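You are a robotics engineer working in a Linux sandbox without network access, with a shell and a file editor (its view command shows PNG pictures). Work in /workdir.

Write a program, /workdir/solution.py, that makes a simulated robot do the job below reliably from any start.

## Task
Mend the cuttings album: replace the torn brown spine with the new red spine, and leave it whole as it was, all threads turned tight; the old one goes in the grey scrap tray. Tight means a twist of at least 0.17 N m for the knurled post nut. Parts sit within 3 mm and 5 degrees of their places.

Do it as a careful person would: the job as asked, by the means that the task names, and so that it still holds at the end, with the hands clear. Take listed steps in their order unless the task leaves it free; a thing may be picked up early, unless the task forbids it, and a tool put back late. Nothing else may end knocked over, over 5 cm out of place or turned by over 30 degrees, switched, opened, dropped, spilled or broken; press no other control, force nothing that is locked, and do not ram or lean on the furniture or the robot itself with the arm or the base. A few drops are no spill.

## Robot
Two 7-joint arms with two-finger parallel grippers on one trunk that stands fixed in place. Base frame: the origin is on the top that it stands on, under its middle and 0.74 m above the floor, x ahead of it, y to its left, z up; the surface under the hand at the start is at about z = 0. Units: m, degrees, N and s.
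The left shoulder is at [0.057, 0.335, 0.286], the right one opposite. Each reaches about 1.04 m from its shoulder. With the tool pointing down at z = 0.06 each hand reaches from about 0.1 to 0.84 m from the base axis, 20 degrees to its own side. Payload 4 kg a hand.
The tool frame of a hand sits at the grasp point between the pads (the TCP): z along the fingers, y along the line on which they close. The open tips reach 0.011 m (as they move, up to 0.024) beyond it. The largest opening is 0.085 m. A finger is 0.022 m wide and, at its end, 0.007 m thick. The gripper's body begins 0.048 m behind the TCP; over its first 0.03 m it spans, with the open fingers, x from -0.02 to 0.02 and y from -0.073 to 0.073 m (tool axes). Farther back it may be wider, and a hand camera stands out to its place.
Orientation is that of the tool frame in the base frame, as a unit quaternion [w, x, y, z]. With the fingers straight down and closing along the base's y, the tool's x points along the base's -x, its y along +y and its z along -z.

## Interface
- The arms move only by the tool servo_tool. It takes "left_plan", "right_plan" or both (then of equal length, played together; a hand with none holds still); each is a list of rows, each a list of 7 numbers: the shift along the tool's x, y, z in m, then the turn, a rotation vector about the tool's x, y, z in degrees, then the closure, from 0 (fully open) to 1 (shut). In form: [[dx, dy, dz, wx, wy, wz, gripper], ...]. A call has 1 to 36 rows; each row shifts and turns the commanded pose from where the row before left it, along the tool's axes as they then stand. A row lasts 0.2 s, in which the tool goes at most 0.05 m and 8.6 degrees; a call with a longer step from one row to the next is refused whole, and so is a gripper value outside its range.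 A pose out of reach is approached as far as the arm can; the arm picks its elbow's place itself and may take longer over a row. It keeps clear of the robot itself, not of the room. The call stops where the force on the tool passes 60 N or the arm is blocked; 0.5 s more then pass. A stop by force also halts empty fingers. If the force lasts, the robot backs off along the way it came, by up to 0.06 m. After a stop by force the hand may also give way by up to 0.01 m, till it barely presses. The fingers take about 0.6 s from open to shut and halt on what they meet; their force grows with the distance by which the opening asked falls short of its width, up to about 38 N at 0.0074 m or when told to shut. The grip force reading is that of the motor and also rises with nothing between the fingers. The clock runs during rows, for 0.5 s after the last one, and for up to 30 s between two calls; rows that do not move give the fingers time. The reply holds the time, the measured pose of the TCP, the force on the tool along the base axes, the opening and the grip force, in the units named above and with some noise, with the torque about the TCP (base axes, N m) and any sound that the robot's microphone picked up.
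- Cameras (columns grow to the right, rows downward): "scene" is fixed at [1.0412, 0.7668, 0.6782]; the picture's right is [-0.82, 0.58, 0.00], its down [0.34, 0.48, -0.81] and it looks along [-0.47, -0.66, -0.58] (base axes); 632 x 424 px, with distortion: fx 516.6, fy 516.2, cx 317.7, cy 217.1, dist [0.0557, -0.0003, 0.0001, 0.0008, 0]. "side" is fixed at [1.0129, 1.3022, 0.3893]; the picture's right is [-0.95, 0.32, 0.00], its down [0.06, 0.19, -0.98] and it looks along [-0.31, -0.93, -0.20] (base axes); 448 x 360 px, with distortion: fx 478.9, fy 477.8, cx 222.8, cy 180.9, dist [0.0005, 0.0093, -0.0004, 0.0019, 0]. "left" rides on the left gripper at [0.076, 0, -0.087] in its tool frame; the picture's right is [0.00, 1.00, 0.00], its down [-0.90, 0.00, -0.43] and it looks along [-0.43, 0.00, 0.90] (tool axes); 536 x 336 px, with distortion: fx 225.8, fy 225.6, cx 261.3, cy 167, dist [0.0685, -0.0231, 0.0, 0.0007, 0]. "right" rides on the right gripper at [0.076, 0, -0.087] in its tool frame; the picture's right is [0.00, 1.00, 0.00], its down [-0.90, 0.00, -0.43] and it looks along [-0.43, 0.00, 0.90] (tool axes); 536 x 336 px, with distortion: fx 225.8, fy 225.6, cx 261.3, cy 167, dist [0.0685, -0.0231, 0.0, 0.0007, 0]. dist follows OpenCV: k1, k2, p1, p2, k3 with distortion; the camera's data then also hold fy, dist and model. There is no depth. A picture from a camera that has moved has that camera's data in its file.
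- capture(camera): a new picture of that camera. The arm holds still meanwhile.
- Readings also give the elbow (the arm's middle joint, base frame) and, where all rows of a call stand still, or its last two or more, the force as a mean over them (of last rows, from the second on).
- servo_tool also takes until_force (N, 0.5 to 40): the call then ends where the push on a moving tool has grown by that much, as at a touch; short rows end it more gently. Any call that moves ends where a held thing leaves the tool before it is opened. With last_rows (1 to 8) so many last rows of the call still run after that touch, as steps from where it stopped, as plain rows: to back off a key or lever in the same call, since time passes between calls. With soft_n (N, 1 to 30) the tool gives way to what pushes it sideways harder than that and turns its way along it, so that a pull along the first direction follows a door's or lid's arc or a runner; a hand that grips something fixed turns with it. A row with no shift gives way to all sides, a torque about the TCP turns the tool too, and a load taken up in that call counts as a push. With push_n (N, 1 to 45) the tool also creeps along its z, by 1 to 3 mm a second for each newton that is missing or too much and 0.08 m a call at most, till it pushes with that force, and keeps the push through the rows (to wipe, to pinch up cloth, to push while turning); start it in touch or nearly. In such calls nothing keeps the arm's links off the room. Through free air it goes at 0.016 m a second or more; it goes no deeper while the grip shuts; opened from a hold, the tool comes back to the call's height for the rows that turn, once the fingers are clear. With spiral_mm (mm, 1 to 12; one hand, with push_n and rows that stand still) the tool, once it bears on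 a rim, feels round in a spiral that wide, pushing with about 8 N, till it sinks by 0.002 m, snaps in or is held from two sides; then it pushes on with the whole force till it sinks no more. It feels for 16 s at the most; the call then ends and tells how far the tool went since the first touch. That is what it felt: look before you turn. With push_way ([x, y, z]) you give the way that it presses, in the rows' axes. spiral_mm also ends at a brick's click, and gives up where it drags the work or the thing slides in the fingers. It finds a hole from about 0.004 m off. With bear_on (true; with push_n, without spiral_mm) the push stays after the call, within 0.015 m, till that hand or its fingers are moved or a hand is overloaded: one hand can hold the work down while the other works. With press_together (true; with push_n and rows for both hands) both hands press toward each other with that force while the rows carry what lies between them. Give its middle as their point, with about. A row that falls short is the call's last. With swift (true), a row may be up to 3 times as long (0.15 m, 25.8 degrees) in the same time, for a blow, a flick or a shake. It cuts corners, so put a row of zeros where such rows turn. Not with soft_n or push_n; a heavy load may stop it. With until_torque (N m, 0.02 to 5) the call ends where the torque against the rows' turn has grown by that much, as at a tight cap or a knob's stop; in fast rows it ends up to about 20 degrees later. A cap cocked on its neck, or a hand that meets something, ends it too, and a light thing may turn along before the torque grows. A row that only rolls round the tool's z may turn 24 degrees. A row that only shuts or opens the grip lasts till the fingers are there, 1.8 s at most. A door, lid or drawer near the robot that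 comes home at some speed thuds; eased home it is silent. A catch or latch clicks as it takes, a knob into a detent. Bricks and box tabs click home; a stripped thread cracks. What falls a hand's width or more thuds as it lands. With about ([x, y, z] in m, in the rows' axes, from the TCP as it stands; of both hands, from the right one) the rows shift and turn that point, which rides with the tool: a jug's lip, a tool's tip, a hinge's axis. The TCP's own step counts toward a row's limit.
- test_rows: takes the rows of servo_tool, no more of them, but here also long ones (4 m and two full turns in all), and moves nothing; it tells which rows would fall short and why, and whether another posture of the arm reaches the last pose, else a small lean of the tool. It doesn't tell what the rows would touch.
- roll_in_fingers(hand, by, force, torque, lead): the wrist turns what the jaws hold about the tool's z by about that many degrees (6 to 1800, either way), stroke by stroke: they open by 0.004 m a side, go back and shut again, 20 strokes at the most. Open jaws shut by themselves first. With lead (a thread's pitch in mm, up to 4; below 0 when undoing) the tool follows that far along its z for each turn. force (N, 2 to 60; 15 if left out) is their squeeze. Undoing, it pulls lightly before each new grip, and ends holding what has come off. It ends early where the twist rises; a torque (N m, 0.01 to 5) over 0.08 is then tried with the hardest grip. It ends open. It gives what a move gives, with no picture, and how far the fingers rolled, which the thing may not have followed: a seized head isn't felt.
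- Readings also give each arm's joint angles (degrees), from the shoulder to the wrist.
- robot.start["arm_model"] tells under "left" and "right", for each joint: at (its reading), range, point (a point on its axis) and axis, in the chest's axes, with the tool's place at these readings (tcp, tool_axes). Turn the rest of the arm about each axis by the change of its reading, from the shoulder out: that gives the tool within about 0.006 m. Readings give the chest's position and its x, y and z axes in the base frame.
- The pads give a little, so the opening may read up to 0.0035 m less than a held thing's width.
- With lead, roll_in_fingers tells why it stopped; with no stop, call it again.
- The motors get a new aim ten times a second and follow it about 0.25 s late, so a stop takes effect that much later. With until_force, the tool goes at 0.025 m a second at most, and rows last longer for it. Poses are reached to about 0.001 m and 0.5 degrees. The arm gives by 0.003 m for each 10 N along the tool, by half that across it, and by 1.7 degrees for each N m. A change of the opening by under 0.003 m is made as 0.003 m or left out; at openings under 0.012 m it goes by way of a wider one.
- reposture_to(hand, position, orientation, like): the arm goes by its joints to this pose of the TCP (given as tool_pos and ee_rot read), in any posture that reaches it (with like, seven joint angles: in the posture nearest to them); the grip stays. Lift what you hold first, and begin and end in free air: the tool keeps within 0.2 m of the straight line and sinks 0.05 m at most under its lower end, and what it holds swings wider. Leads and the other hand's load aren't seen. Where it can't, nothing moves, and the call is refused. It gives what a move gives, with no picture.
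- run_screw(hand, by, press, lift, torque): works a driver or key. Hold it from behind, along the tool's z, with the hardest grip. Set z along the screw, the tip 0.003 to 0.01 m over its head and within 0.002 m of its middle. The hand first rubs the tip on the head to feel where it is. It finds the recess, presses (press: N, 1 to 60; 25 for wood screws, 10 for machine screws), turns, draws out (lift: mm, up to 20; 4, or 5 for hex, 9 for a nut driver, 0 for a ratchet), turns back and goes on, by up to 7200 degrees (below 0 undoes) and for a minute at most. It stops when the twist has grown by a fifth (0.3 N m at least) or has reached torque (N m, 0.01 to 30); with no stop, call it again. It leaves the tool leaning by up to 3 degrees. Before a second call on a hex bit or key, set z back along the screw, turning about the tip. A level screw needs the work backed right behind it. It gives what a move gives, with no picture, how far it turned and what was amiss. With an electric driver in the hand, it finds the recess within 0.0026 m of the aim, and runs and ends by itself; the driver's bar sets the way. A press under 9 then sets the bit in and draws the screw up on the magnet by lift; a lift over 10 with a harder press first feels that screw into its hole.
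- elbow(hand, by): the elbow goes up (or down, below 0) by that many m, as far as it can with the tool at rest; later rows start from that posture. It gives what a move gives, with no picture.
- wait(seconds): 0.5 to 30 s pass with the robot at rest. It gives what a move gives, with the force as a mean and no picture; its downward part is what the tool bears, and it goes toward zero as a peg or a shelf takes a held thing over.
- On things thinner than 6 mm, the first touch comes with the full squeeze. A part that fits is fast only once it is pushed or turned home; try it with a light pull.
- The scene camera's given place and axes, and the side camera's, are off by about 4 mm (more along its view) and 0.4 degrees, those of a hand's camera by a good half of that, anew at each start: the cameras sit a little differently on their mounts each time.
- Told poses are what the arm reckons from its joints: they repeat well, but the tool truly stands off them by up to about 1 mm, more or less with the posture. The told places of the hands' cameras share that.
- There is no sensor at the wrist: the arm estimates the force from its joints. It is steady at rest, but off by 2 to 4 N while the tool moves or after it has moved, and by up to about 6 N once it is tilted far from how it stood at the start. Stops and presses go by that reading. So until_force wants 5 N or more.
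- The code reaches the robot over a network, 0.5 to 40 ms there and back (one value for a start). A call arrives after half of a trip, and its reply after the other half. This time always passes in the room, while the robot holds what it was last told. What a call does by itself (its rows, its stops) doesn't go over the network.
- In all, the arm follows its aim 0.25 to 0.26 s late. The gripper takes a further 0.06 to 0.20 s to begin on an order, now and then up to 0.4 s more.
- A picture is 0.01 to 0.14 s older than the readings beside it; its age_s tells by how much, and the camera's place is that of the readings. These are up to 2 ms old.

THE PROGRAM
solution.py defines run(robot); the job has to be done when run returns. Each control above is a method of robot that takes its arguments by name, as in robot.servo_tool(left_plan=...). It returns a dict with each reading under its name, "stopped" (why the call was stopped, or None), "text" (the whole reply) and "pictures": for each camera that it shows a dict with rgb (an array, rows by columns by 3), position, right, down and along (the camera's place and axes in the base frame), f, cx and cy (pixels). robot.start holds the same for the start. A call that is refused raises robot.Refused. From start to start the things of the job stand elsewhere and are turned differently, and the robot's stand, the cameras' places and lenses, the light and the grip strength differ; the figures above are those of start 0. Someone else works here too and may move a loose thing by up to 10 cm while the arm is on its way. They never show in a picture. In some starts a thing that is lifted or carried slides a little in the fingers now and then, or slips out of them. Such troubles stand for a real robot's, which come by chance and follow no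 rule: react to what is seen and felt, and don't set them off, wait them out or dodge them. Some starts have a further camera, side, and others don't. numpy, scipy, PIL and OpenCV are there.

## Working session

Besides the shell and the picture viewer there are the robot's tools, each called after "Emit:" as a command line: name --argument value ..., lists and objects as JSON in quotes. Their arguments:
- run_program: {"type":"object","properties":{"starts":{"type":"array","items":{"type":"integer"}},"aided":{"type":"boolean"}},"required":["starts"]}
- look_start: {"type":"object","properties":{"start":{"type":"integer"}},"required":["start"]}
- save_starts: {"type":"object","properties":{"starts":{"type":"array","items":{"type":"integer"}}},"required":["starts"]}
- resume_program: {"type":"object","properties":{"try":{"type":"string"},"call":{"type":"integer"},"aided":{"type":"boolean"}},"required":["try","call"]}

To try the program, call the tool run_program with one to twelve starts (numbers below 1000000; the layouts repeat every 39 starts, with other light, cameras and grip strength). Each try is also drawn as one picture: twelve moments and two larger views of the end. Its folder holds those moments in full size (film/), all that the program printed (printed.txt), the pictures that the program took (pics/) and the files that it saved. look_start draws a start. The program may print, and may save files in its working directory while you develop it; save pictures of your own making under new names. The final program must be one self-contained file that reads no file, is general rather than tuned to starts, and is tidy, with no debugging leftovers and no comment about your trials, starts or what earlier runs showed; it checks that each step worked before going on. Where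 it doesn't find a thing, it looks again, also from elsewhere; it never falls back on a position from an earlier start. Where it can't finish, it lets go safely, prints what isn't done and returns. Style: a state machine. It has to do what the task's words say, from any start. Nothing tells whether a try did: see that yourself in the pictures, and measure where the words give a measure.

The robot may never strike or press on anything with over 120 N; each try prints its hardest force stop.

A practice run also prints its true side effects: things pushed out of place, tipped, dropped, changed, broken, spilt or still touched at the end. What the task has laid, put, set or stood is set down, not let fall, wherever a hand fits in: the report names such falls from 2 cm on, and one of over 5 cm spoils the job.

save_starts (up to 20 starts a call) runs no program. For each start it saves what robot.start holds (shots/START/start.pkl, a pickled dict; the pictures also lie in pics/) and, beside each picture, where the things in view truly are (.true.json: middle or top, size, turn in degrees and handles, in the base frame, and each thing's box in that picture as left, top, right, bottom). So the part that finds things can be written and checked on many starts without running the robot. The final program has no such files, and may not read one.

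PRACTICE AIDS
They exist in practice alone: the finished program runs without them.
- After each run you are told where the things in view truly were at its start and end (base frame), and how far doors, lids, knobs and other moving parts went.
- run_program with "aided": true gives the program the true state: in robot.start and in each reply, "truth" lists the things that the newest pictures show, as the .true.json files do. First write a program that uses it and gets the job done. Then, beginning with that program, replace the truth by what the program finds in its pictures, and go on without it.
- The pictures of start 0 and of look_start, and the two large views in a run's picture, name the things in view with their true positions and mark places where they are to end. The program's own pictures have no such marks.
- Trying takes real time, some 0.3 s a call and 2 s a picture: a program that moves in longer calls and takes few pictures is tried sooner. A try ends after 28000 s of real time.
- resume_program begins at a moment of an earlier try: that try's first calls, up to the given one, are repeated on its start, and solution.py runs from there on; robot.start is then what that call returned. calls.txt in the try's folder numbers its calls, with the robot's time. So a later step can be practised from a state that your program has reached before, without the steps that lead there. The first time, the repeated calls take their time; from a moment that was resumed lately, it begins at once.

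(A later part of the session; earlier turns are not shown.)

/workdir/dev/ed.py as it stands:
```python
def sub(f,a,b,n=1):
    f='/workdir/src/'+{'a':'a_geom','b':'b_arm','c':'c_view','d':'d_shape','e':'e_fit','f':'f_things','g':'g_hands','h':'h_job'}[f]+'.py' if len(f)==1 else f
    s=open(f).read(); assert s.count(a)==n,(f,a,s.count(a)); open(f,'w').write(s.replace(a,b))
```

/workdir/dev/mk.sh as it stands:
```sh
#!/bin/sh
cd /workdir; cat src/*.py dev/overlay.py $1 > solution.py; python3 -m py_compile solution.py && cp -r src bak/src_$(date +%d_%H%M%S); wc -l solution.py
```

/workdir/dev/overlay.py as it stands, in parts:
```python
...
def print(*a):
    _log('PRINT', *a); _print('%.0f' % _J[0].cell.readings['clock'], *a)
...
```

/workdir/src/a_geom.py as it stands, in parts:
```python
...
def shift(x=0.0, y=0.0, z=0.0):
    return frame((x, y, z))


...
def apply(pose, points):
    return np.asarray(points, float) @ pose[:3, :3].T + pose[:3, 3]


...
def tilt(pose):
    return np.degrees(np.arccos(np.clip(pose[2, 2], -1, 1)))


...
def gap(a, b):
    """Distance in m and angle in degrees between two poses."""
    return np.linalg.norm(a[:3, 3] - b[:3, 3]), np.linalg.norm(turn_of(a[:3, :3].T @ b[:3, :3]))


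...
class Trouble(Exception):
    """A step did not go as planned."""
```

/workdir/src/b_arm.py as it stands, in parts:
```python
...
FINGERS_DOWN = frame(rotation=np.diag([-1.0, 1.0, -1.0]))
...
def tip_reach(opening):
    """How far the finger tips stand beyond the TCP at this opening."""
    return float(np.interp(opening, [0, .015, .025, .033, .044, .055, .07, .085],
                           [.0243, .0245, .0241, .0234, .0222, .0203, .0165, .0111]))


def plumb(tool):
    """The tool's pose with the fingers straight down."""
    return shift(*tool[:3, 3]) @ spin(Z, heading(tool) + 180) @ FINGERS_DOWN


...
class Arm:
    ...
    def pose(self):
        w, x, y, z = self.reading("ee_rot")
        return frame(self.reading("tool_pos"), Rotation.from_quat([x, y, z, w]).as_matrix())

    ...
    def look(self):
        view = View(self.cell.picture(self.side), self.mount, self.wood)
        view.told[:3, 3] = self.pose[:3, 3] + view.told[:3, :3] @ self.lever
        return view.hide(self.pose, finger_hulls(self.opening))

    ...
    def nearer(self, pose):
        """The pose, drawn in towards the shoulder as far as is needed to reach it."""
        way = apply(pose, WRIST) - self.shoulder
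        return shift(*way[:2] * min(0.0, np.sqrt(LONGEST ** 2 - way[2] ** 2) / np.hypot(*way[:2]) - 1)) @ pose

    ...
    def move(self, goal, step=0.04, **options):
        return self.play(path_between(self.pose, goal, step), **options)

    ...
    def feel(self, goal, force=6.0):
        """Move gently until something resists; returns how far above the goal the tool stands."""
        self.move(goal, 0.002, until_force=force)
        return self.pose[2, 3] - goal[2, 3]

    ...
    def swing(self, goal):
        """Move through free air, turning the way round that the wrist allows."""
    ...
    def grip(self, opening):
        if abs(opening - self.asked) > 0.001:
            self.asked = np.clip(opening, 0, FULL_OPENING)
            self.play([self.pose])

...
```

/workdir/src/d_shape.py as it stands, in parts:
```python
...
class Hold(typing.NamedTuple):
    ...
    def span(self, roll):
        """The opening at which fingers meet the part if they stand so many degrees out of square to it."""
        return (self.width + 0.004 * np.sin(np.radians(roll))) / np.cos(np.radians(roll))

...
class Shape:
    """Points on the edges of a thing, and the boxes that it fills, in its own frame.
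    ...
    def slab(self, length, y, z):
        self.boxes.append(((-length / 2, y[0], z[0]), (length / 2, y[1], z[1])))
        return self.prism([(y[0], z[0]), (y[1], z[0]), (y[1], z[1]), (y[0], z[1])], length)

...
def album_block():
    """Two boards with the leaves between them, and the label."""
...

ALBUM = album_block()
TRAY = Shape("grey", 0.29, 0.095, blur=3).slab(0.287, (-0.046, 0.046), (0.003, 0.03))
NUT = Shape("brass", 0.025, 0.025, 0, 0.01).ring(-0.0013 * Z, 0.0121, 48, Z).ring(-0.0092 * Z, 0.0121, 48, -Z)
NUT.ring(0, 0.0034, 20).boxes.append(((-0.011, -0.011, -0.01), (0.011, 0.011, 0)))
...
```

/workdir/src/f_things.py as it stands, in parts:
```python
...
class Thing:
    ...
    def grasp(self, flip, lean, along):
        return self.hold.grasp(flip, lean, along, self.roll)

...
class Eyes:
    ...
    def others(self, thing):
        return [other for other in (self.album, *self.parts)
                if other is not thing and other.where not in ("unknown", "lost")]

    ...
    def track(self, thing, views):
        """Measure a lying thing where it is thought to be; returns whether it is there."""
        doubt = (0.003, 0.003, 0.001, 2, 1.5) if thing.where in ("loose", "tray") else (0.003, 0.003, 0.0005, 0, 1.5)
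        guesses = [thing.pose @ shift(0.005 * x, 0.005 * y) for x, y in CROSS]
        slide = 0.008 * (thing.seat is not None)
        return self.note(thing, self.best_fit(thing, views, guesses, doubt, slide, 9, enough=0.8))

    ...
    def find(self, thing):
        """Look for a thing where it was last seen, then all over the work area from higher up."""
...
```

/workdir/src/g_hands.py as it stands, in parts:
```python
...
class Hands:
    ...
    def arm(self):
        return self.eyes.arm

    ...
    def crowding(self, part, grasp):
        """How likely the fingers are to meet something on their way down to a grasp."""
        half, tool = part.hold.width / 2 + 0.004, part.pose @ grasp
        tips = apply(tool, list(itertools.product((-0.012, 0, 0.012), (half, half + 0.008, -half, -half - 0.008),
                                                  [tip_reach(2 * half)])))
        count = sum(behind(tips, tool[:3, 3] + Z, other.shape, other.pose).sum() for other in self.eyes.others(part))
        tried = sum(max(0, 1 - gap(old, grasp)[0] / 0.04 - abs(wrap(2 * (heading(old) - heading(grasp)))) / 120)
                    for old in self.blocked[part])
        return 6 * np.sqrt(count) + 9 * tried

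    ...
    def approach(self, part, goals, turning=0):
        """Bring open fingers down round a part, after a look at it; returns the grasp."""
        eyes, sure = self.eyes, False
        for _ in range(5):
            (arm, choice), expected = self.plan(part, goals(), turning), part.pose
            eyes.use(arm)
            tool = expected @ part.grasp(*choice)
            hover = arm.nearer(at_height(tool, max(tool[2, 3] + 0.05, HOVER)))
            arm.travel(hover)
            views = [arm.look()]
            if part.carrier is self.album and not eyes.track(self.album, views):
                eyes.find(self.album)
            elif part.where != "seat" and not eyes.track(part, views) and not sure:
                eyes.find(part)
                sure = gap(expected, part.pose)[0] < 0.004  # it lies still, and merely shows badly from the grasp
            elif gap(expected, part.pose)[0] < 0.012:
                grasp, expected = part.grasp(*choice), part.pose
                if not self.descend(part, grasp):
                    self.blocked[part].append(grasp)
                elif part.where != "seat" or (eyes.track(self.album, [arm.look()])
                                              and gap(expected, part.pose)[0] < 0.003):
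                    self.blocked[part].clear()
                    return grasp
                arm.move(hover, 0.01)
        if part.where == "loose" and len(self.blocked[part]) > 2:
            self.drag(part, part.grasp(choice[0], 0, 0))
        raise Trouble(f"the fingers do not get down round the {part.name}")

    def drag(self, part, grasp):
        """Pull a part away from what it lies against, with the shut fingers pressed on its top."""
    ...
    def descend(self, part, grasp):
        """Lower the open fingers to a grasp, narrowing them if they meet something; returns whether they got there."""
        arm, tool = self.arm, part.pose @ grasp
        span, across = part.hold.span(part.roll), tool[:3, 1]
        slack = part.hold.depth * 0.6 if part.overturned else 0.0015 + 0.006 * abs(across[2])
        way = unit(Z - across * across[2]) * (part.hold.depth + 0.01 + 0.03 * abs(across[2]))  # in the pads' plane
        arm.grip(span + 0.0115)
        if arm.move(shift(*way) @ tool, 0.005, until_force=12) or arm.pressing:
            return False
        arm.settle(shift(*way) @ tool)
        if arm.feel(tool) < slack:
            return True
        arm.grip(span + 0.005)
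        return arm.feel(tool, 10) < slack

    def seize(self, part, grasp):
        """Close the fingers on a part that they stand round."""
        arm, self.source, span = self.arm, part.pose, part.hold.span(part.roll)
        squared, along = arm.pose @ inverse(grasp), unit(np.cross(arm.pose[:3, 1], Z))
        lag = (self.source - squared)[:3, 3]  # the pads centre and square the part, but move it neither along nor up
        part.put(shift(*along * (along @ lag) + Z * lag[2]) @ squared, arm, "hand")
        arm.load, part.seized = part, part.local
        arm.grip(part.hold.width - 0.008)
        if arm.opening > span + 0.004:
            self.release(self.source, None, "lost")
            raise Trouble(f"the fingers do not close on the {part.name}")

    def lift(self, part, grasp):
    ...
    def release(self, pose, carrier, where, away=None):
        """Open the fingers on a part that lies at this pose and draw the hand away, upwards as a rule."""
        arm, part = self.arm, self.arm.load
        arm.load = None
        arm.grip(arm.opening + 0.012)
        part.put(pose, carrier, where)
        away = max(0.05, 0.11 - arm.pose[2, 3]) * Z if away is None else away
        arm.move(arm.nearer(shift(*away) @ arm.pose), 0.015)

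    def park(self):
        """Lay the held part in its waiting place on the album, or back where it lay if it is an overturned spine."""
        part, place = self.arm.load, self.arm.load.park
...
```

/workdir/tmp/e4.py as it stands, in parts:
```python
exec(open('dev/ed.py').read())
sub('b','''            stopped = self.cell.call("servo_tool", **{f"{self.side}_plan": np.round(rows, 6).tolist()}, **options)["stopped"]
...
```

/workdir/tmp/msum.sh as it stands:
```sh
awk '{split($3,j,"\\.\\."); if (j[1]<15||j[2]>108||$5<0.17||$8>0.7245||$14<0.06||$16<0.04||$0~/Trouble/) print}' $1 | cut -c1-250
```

```bash
cd /workdir && awk '$1>=520 && $1<=533' runs/041_start231/moves.txt | sed 's/"left joints allow[^"]*",*//; s/el \[[^]]*\]//' | cut -c1-260; ls runs/041_start231/film; grep -a "^ *9[56][0-9]\.[0-9] " runs/041_start231/calls.txt | head -3; grep -a "DROP" runs/041_start231/log.txt | cut -c1-120
```

```text
520 946.5 servo l n14 | 424.3 348.9 53.2 y-98.7 p-0.5 r17.2 | e 0.2 0.5 -0.2 y-0.1 p-0.3 r-0.0 | J [-27  32 -26 137 -71  -9  -3]  F [1.7, 0.6, 2.3] w56.1 []
521 947.6 servo l n1 | 424.3 348.9 53.3 y-98.2 p-0.4 r17.2 | e -0.0 0.0 -0.1 y-0.5 p0.2 r0.0 | J [-27  32 -26 137 -71  -9  -3]  F [1.7, 1.5, 1.0] w43.7 []
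522 952.4 servo l n21 | 424.6 349.1 95.2 y-98.2 p-0.3 r16.8 | e 0.2 0.4 -0.2 y0.1 p0.1 r0.3 | J [  9  21  20 136 -58  14 -18]  F [1.8, 1.9, -3.4] w43.7 []
523 953.8 servo l n3 | 429.1 348.4 122.1 y-98.3 p0.3 r0.4 | e 0.0 0.1 -0.6 y0.0 p0.3 r-0.4 | J [ 31  28  46 118 -29  45 -49]  F [1.2, -0.2, -3.3] w43.7 []
525 956.3 servo l n9 | 557.6 92.7 121.9 y-126.4 p0.2 r0.4 | e -1.3 -0.1 0.2 y-0.1 p-0.1 r0.0 | J [ 44  45  34  81 -27  62 -59]  F [0.0, 0.9, -1.7] w43.7 []
526 957.8 elbow l n0 | 557.9 93.1 122.3 y-126.3 p0.2 r0.4 | e  | J [ 34  43  16  80 -12  59 -70]  F [0.2, 0.6, -2.7] w43.7 ['left hand out of reach, approached as far as the arm can: row 1']
527 959.5 servo l n6 | 573.6 62.5 121.6 y-169.8 p0.4 r1.0 | e -0.2 -0.5 1.0 y0.2 p0.1 r-0.2 | J [ 30  45   5  74  -4  61 -34]  F [1.9, 0.3, -1.4] w43.7 []
528 961.0 servo l n5 | 587.4 35.7 123.0 y154.2 p-0.0 r0.9 | e 0.4 0.4 -0.2 y0.1 p-0.4 r0.2 | J [26 49 -4 65  3 66 -5]  F [1.7, 1.3, -0.5] w43.7 []
529 962.7 servo l n6 | 600.4 10.0 123.2 y118.3 p0.6 r1.5 | e 0.2 0.3 -0.2 y-0.0 p0.2 r-0.0 | J [ 24  54 -13  57   9  70  26]  F [0.4, 1.7, -3.3] w43.7 []
530 964.2 servo l n5 | 613.2 -15.7 123.1 y81.8 p0.7 r1.8 | e 0.3 0.7 0.2 y0.3 p0.2 r0.0 | J [ 25  59 -20  46  16  78  59]  F [1.7, 0.3, -2.2] w35.3 []
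531 965.1 servo l n1 | 614.1 -15.2 123.7 y82.0 p0.5 r1.9 | e -0.6 -0.8 -0.6 y-0.2 p-0.2 r-0.1 | J [ 25  59 -20  46  16  78  59]  F [0.6, 0.6, -0.6] w48.1 [ 'heard: thud']
532 966.4 servo l n4 | 613.7 -15.6 173.8 y81.9 p0.5 r1.9 | e 0.5 0.3 -0.1 y0.1 p-0.0 r-0.0 | J [ 25  57 -20  40  15  85  60]  F [1.0, -1.2, -2.3] w48.1 [ 'heard: thud']
533 967.1 servo l n1 | 613.8 -15.1 199.8 y81.9 p0.6 r1.9 | e -0.5 -0.0 0.2 y0.0 p0.2 r0.0 | J [ 26  57 -20  37  15  89  61]  F [1.2, 0.3, -1.9] w47.7 []
00_0s.png
01_28s.png
02_51s.png
03_146s.png
04_339s.png
05_620s.png
06_764s.png
07_1009s.png
08_1300s.png
09_1568s.png
10_1687s.png
11_1869s.png
 283.3 #90   DROP post nut carry in album frame 73.8 16.2 83.3 y138.3 p0.1 r0.3
 598.6 #213   DROP clamp bar carry in album frame -0.1 32.9 78.8 y0.2 p-0.4 r-0.1
 751.2 #350   DROP clamp bar carry in album frame -0.3 131.6 46.4 y0.1 p0.3 r0.3
 803.4 #401   DROP packing strip carry in album frame 0.7 61.7 44.0 y0.0 p-0.3 r0.2
 879.8 #464   DROP brown spine end in album frame -325.3 68.0 65.9 y10.9 p0.1 r-0.2
```

```bash
cd /workdir && python3 - <<'E'
import glob,re,collections
import numpy as np
D=collections.defaultdict(list)
for d in sorted(glob.glob('/workdir/runs/0[234]*')):
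    try: L=open(d+'/log.txt',errors='ignore').read().split('\n'); M={l.split()[0]:l for l in open(d+'/moves.txt',errors='ignore')}
    except: continue
    last={}
    for i,l in enumerate(L):
        m=re.search(r'identify (.*) True (\w+) .* p(\S+) r(\S+)',l)
        if m: last[m[1]]=float(m[4])
        m=re.search(r'release (.*) (park|seat)',l)
        if m: last[m[1]]=0
        m=re.search(r'#(\d+) +around (\w+ \w+)',l)
        if m and str(int(m[1])+1) in M:
            x=M[str(int(m[1])+1)]
            if ' servo ' not in x: continue
            w=float(re.search(r'\] w([\d.]+)',x)[1]); r=last.get(m[2],0)
            nxt=' '.join(L[i+1:i+14]); k=nxt.find('PRINT'); h=nxt.find('held'); bad=k>=0 and (h<0 or k<h) and 'DROP' not in nxt[:k]
            key=(m[2].split()[1], 0 if abs(r)<15 else int(round(r/10)*10))
            D[key].append((w,bad))
for k in sorted(D):
    ok=[w for w,b in D[k] if not b]; print(k,len(ok),np.percentile(ok,[0,50,95,100]).round(1) if ok else '', 'bad',[w for w,b in D[k] if b])
E
```

```text
('bar', 0) 178 [17.8 18.  29.2 30. ] bad [29.1, 29.1, 29.9, 29.5]
('nut', 0) 202 [23.9 24.4 36.5 36.8] bad [36.4]
('spine', -180) 8 [3.5 3.6 3.6 3.6] bad []
('spine', -170) 1 [3.6 3.6 3.6 3.6] bad []
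('spine', -110) 1 [34. 34. 34. 34.] bad []
('spine', -50) 2 [47.4 47.8 48.1 48.1] bad []
('spine', -40) 19 [46.1 47.5 47.6 47.7] bad []
('spine', -30) 23 [44.6 46.7 46.8 47.2] bad [50.7, 49.9, 51.1, 50.3, 50.3, 49.1, 49.9, 36.0, 36.5, 34.6, 33.1]
('spine', -20) 4 [44.8 45.  45.3 45.3] bad [41.2, 36.1]
('spine', 0) 164 [43.5 43.7 55.7 56.1] bad []
('spine', 20) 14 [43.5 43.7 55.8 56. ] bad []
('spine', 170) 1 [3.6 3.6 3.6 3.6] bad []
('spine', 180) 1 [3.5 3.5 3.5 3.5] bad []
('strip', -20) 2 [26.4 26.6 26.8 26.8] bad []
('strip', 0) 185 [25.8 26.  37.6 37.7] bad [17.6, 37.6, 37.5, 37.5, 37.5, 17.7, 37.6, 37.7, 37.6, 37.6, 37.7, 37.5, 37.6, 37.6]
('strip', 90) 2 [5.9 5.9 5.9 5.9] bad []
('strip', 110) 2 [6. 6. 6. 6.] bad []
```

```bash
cd /workdir && python3 - <<'E'
exec(open('dev/ed.py').read())
sub('d','''ALBUM = album_block()
TRAY = Shape("grey", 0.29, 0.095, blur=3).slab(0.287, (-0.046, 0.046), (0.003, 0.03))
''','''def scrap_tray():
    """It shows as a block, but only its four walls are in the way."""
    shape = Shape("grey", 0.29, 0.095, blur=3).slab(0.287, (-0.046, 0.046), (0.003, 0.03))
    shape.boxes = [((-0.1435, y, 0), (0.1435, y + 0.0035, 0.03)) for y in (-0.046, 0.0425)]
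    shape.boxes += [((x, -0.046, 0), (x + 0.0035, 0.046, 0.03)) for x in (-0.1435, 0.14)]
    return shape


ALBUM, TRAY = album_block(), scrap_tray()
''')
sub('f','''(self.album, *self.parts)
''','''(self.album, self.tray, *self.parts)
''')
sub('g','''        half, tool = part.hold.width / 2 + 0.004, part.pose @ grasp
        tips = apply(tool, list(itertools.product((-0.012, 0, 0.012), (half, half + 0.008, -half, -half - 0.008),
                                                  [tip_reach(2 * half)])))
''','''        span, tool = part.hold.span(part.roll), part.pose @ grasp
        across = np.outer((1, -1), span / 2 + np.linspace(0.002, 0.012, 5)).ravel()
        tips = apply(tool, list(itertools.product((-0.012, 0, 0.012), across, [tip_reach(span + 0.008)])))
''')
sub('g','return 6 * np.sqrt(count) + 9 * tried','return 4 * np.sqrt(count) + 9 * tried')
sub('g','''        for _ in range(5):
            (arm, choice), expected''','''        for _ in range(8):
            (arm, choice), expected''')
sub('g','''                grasp, expected = part.grasp(*choice), part.pose
                if not self.descend(part, grasp):
                    self.blocked[part].append(grasp)
                elif part.where != "seat" or (eyes.track(self.album, [arm.look()])
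                                              and gap(expected, part.pose)[0] < 0.003):
                    self.blocked[part].clear()
                    return grasp
                arm.move(hover, 0.01)
        if part.where == "loose" and len(self.blocked[part]) > 2:
            self.drag(part, part.grasp(choice[0], 0, 0))
''','''                grasp, expected = part.grasp(*choice), part.pose
                if part.where == "loose" and self.blocked[part] and self.crowding(part, grasp) > 6:
                    self.drag(part, part.grasp(choice[0], 0, 0))
                elif not self.descend(part, grasp):
                    self.blocked[part].append(grasp)
                elif part.where != "seat" or (eyes.track(self.album, [arm.look()])
                                              and gap(expected, part.pose)[0] < 0.003):
                    return grasp
                arm.move(hover, 0.01)
''')
sub('g','''        if arm.feel(tool) < slack:
            return True
        arm.grip(span + 0.005)
        return arm.feel(tool, 10) < slack
''','''        deeper = 0.003 * (part.roll > 0)  # closing on a steep spine wedges the fingers upwards
        if arm.feel(shift(z=-deeper) @ tool) < deeper + slack:
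            return True
        arm.grip(span + 0.005)
        return arm.feel(shift(z=-deeper) @ tool, 10) < deeper + slack
''')
sub('g','''        if arm.opening > span + 0.004:
            self.release(self.source, None, "lost")
            raise Trouble(f"the fingers do not close on the {part.name}")
''','''        if arm.opening > span + 0.0015:
            self.blocked[part].append(grasp)
            self.release(self.source, None, "lost")
            raise Trouble(f"the fingers do not close on the {part.name}")
        self.blocked[part].clear()
''')
sub('g','''        away = max(0.05, 0.11 - arm.pose[2, 3]) * Z if away is None else away
        arm.move(arm.nearer(shift(*away) @ arm.pose), 0.015)
''','''        way = max(0.05, 0.11 - arm.pose[2, 3]) * Z if away is None else away
        arm.move(arm.nearer(shift(*way) @ arm.pose), 0.015)
        if away is None and tilt(arm.pose @ FINGERS_DOWN) > 10:
            arm.swing(arm.nearer(plumb(arm.pose)))
''')
E
python3 - <<'E'
import json,glob
t=json.load(open(glob.glob('/workdir/shots/*/pics/*scene.true.json')[0]))
for x in (t if isinstance(t,list) else t.get('things',t.values())):
    if 'tray' in str(x.get('name','')) : print(x)
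E
grep -a "identify scrap\|identify album" runs/041_start233/log.txt | sed -n '4,9p' | cut -c1-100
```

```text
{'name': 'grey scrap tray', 'top': [0.488, -0.246, 0.004], 'size': [0.28, 0.086], 'yaw': 87.0}
{'name': 'grey scrap tray', 'centre': [0.488, -0.246, 0.015], 'size': [0.29, 0.095, 0.03], 'yaw': 87.0, 'tilt': 0, 'foot_top_z': [0.0, 0.03], 'box': [168, 129, 274, 202]}
 735.0 #328   identify scrap tray True loose 486.0 -348.1 0.0 y-86.6 p0.0 r0.0 cpu7
 786.6 #368   identify album True loose 623.5 -28.3 0.0 y105.5 p0.0 r0.0 cpu11
 812.0 #389   identify scrap tray True loose 485.5 -348.0 0.0 y-86.6 p0.0 r0.0 cpu12
 858.1 #427   identify album True loose 622.9 -27.9 0.0 y105.7 p0.0 r0.0 cpu12
 891.5 #458   identify scrap tray True loose 486.6 -348.3 0.0 y-86.9 p0.0 r0.0 cpu14
 936.6 #488   identify album True loose 623.3 -28.1 0.0 y105.5 p0.0 r0.0 cpu15
```

```bash
cd /workdir && python3 dev/mkresume.py 041_start233 448 SCRAP_OLD right 'parked(*e.nuts, e.bar, e.strip); e.old.put(shift(.459,-.285,.036) @ spin(Z, 93), None, "lost"); e.tray.put(shift(.486,-.348) @ spin(Z, -87)); job.fit_spine = lambda: State.DONE' && sh dev/mk.sh dev/resume.py; (python3 dev/mock.py > tmp/mock.out 2>&1 &)
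```

```text
1693 solution.py
```

Emit:
resume_program --try "041_start233" --call 448

```text
start 233: the program ran to its end; ended at 1023 s after 115 calls; force stops 0; side effects: none; picture: runs/042_start233/film.png
truly, at the start (base frame, m): green album block middle [0.561, -0.046, 0.03], turned 105.0 degrees; new red spine middle [0.508, 0.256, 0.026], turned 101.0 degrees; packing strip middle [0.625, -0.028, 0.043], turned 105.0 degrees; brass clamp bar middle [0.624, -0.028, 0.05], turned 105.0 degrees; knurled post nut middle [0.644, -0.101, 0.059], turned 105.0 degrees; knurled post nut middle [0.605, 0.044, 0.059], turned 105.0 degrees; torn brown spine middle [0.626, -0.028, 0.023], turned 105.0 degrees; grey scrap tray top [0.487, -0.348, 0.004], turned 94.0 degrees; album leaflet middle [0.239, -0.045, 0.133], turned 73.0 degrees; grey scrap tray middle [0.487, -0.348, 0.015], turned 94.0 degrees; spine rest middle [0.506, 0.256, 0.018], turned 101.0 degrees; small yellow t-shirt middle [0.302, -0.553, 0.043], its own corners (two of the hem, then the upper outer ends) [[0.365, -0.565, 0.007], [0.286, -0.577, 0.007], [0.279, -0.485, 0.026], [0.357, -0.61, 0.006]], the middle of its top edge [0.211, -0.499, 0.006], 15% lying open; small linen hamper middle [0.305, -0.552, 0.045], turned 90.0 degrees
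truly, at the end (base frame, m): green album block middle [0.56, -0.046, 0.03], turned 106.0 degrees; new red spine middle [0.508, 0.256, 0.026], turned 101.0 degrees; packing strip middle [0.565, -0.045, 0.035], turned 106.0 degrees; brass clamp bar middle [0.498, -0.064, 0.036], turned 106.0 degrees; knurled post nut middle [0.557, -0.136, 0.037], turned 91.0 degrees; knurled post nut middle [0.509, 0.028, 0.037], turned 167.0 degrees; torn brown spine middle [0.493, -0.349, 0.008], turned 91.0 degrees; grey scrap tray top [0.49, -0.349, 0.004], turned 92.0 degrees; grey scrap tray middle [0.49, -0.349, 0.015], turned 92.0 degrees; white patch lead middle [0.394, 0.51, 0.003]; white patch plug middle [0.281, 0.494, 0.007], turned 90.0 degrees; white patch plug middle [0.281, 0.528, 0.007], turned 90.0 degrees; red patch plug middle [0.281, 0.467, 0.007], turned 90.0 degrees; small yellow t-shirt middle [0.302, -0.553, 0.043], its own corners (two of the hem, then the upper outer ends) [[0.365, -0.565, 0.007], [0.286, -0.577, 0.007], [0.279, -0.485, 0.026], [0.357, -0.61, 0.006]], the middle of its top edge [0.211, -0.499, 0.006], 15% lying open; red patch lead middle [0.394, 0.45, 0.003]; small linen hamper middle [0.305, -0.552, 0.045], turned 90.0 degrees
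943 Trouble while putting the brown spine in the tray: the fingers do not close on the brown spine.
```

```bash
cd /workdir; grep -av "fit[0-9]" runs/042_start233/log.txt | sed 's/  */ /g' | cut -c1-135 | tail -22; sh tmp/msum.sh tmp/mock.out | tail -12 | cut -c1-200
```

```text
 880.5 #0 RECOVER
 892.6 #11 identify album True loose 623.0 -28.7 0.0 y105.5 p0.0 r0.0 cpu1
 904.4 #22 identify brown spine True loose 458.6 -284.0 36.4 y93.5 p-6.9 r-32.2 cpu2
 904.4 #22 SCRAP_OLD
 915.4 #32 identify scrap tray True loose 486.0 -348.9 0.0 y-86.8 p0.0 r0.0 cpu2
 915.4 #32 plan brown spine right (0, 0, 0)
 933.9 #46 around brown spine -0.9 1.6 -2.0 y-0.2 p-0.0 r0.4
 939.4 #47 release brown spine lost
 943.4 #50 PRINT Trouble while putting the brown spine in the tray: the fingers do not close on the brown spine.
 943.4 #50 RECOVER
 957.1 #63 identify album True loose 623.1 -27.9 0.0 y105.5 p0.0 r0.0 cpu3
 967.8 #73 identify brown spine True loose 459.2 -286.0 36.9 y92.7 p-8.2 r-33.9 cpu8
 967.8 #73 SCRAP_OLD
 983.6 #84 identify scrap tray True loose 490.6 -348.3 0.0 y-87.2 p0.0 r0.0 cpu8
 983.6 #84 plan brown spine right (0, 6, 0.06)
1002.0 #98 around brown spine -0.8 1.2 -2.2 y0.2 p0.2 r-0.2
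1009.5 #102 held brown spine True -62.3 1.9 -22.4 y1.3 p-8.1 r-10.8 w45.2
1013.0 #106 held brown spine True -61.9 2.2 -23.0 y1.1 p-8.3 r-10.4 w45.2
1019.2 #109 lowered True -0.1 0.5 -2.0 y-0.1 p-0.2 r0.0
1019.2 #109 release brown spine tray
1022.6 #113 END
19 J6 41..99 oth 0.22 t887 long 0.713 short 0.343 tw 115 base 0.27 leaf 0.03 ham 0.08 wall 0.12 nut:l nut:l bar:l str:l bro:l red:l str:l bar:l nut:l nut:l 
23 J6 18..102 oth 0.27 t960 long 0.724 short 0.323 tw 122 base 0.30 leaf 0.02 ham 0.30 wall 0.20 nut:r nut:r bar:r str:r bro:r red:ld20 red:r str:r bar:r nut:r nut:r {'eaflet': 'FIT_SPINE'}
```

```bash
cd /workdir && cat tmp/msum.sh; wc -l tmp/mock.out; tail -3 tmp/mock.out | cut -c1-200; pgrep -fa mock.py; grep -c "Trouble\|Error" tmp/mock.out; sh dev/mk.sh dev/drop.py
```

```text
awk '{split($3,j,"\\.\\."); if (j[1]<15||j[2]>108||$5<0.17||$8>0.7245||$14<0.06||$16<0.04||$0~/Trouble/) print}' $1 | cut -c1-250
39 tmp/mock.out
36 J6 22..100 oth 0.28 t907 long 0.720 short 0.295 tw 115 base 0.30 leaf 0.10 ham 0.30 wall 0.30 nut:l nut:l bar:l str:l bro:r red:l str:l bar:l nut:l nut:l 
37 J6 48..102 oth 0.30 t915 long 0.724 short 0.430 tw 167 base 0.30 leaf 0.12 ham 0.08 wall 0.22 nut:l nut:r bar:r str:r bro:r red:l str:l bar:l nut:l nut:r {'twist': 'SURVEY'}
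38 J6 45..102 oth 0.29 t911 long 0.724 short 0.412 tw 169 base 0.30 leaf 0.09 ham 0.05 wall 0.23 nut:l nut:r bar:r str:r bro:r red:l str:l bar:l nut:l nut:r {'twist': 'SURVEY'}
0
1697 solution.py
```

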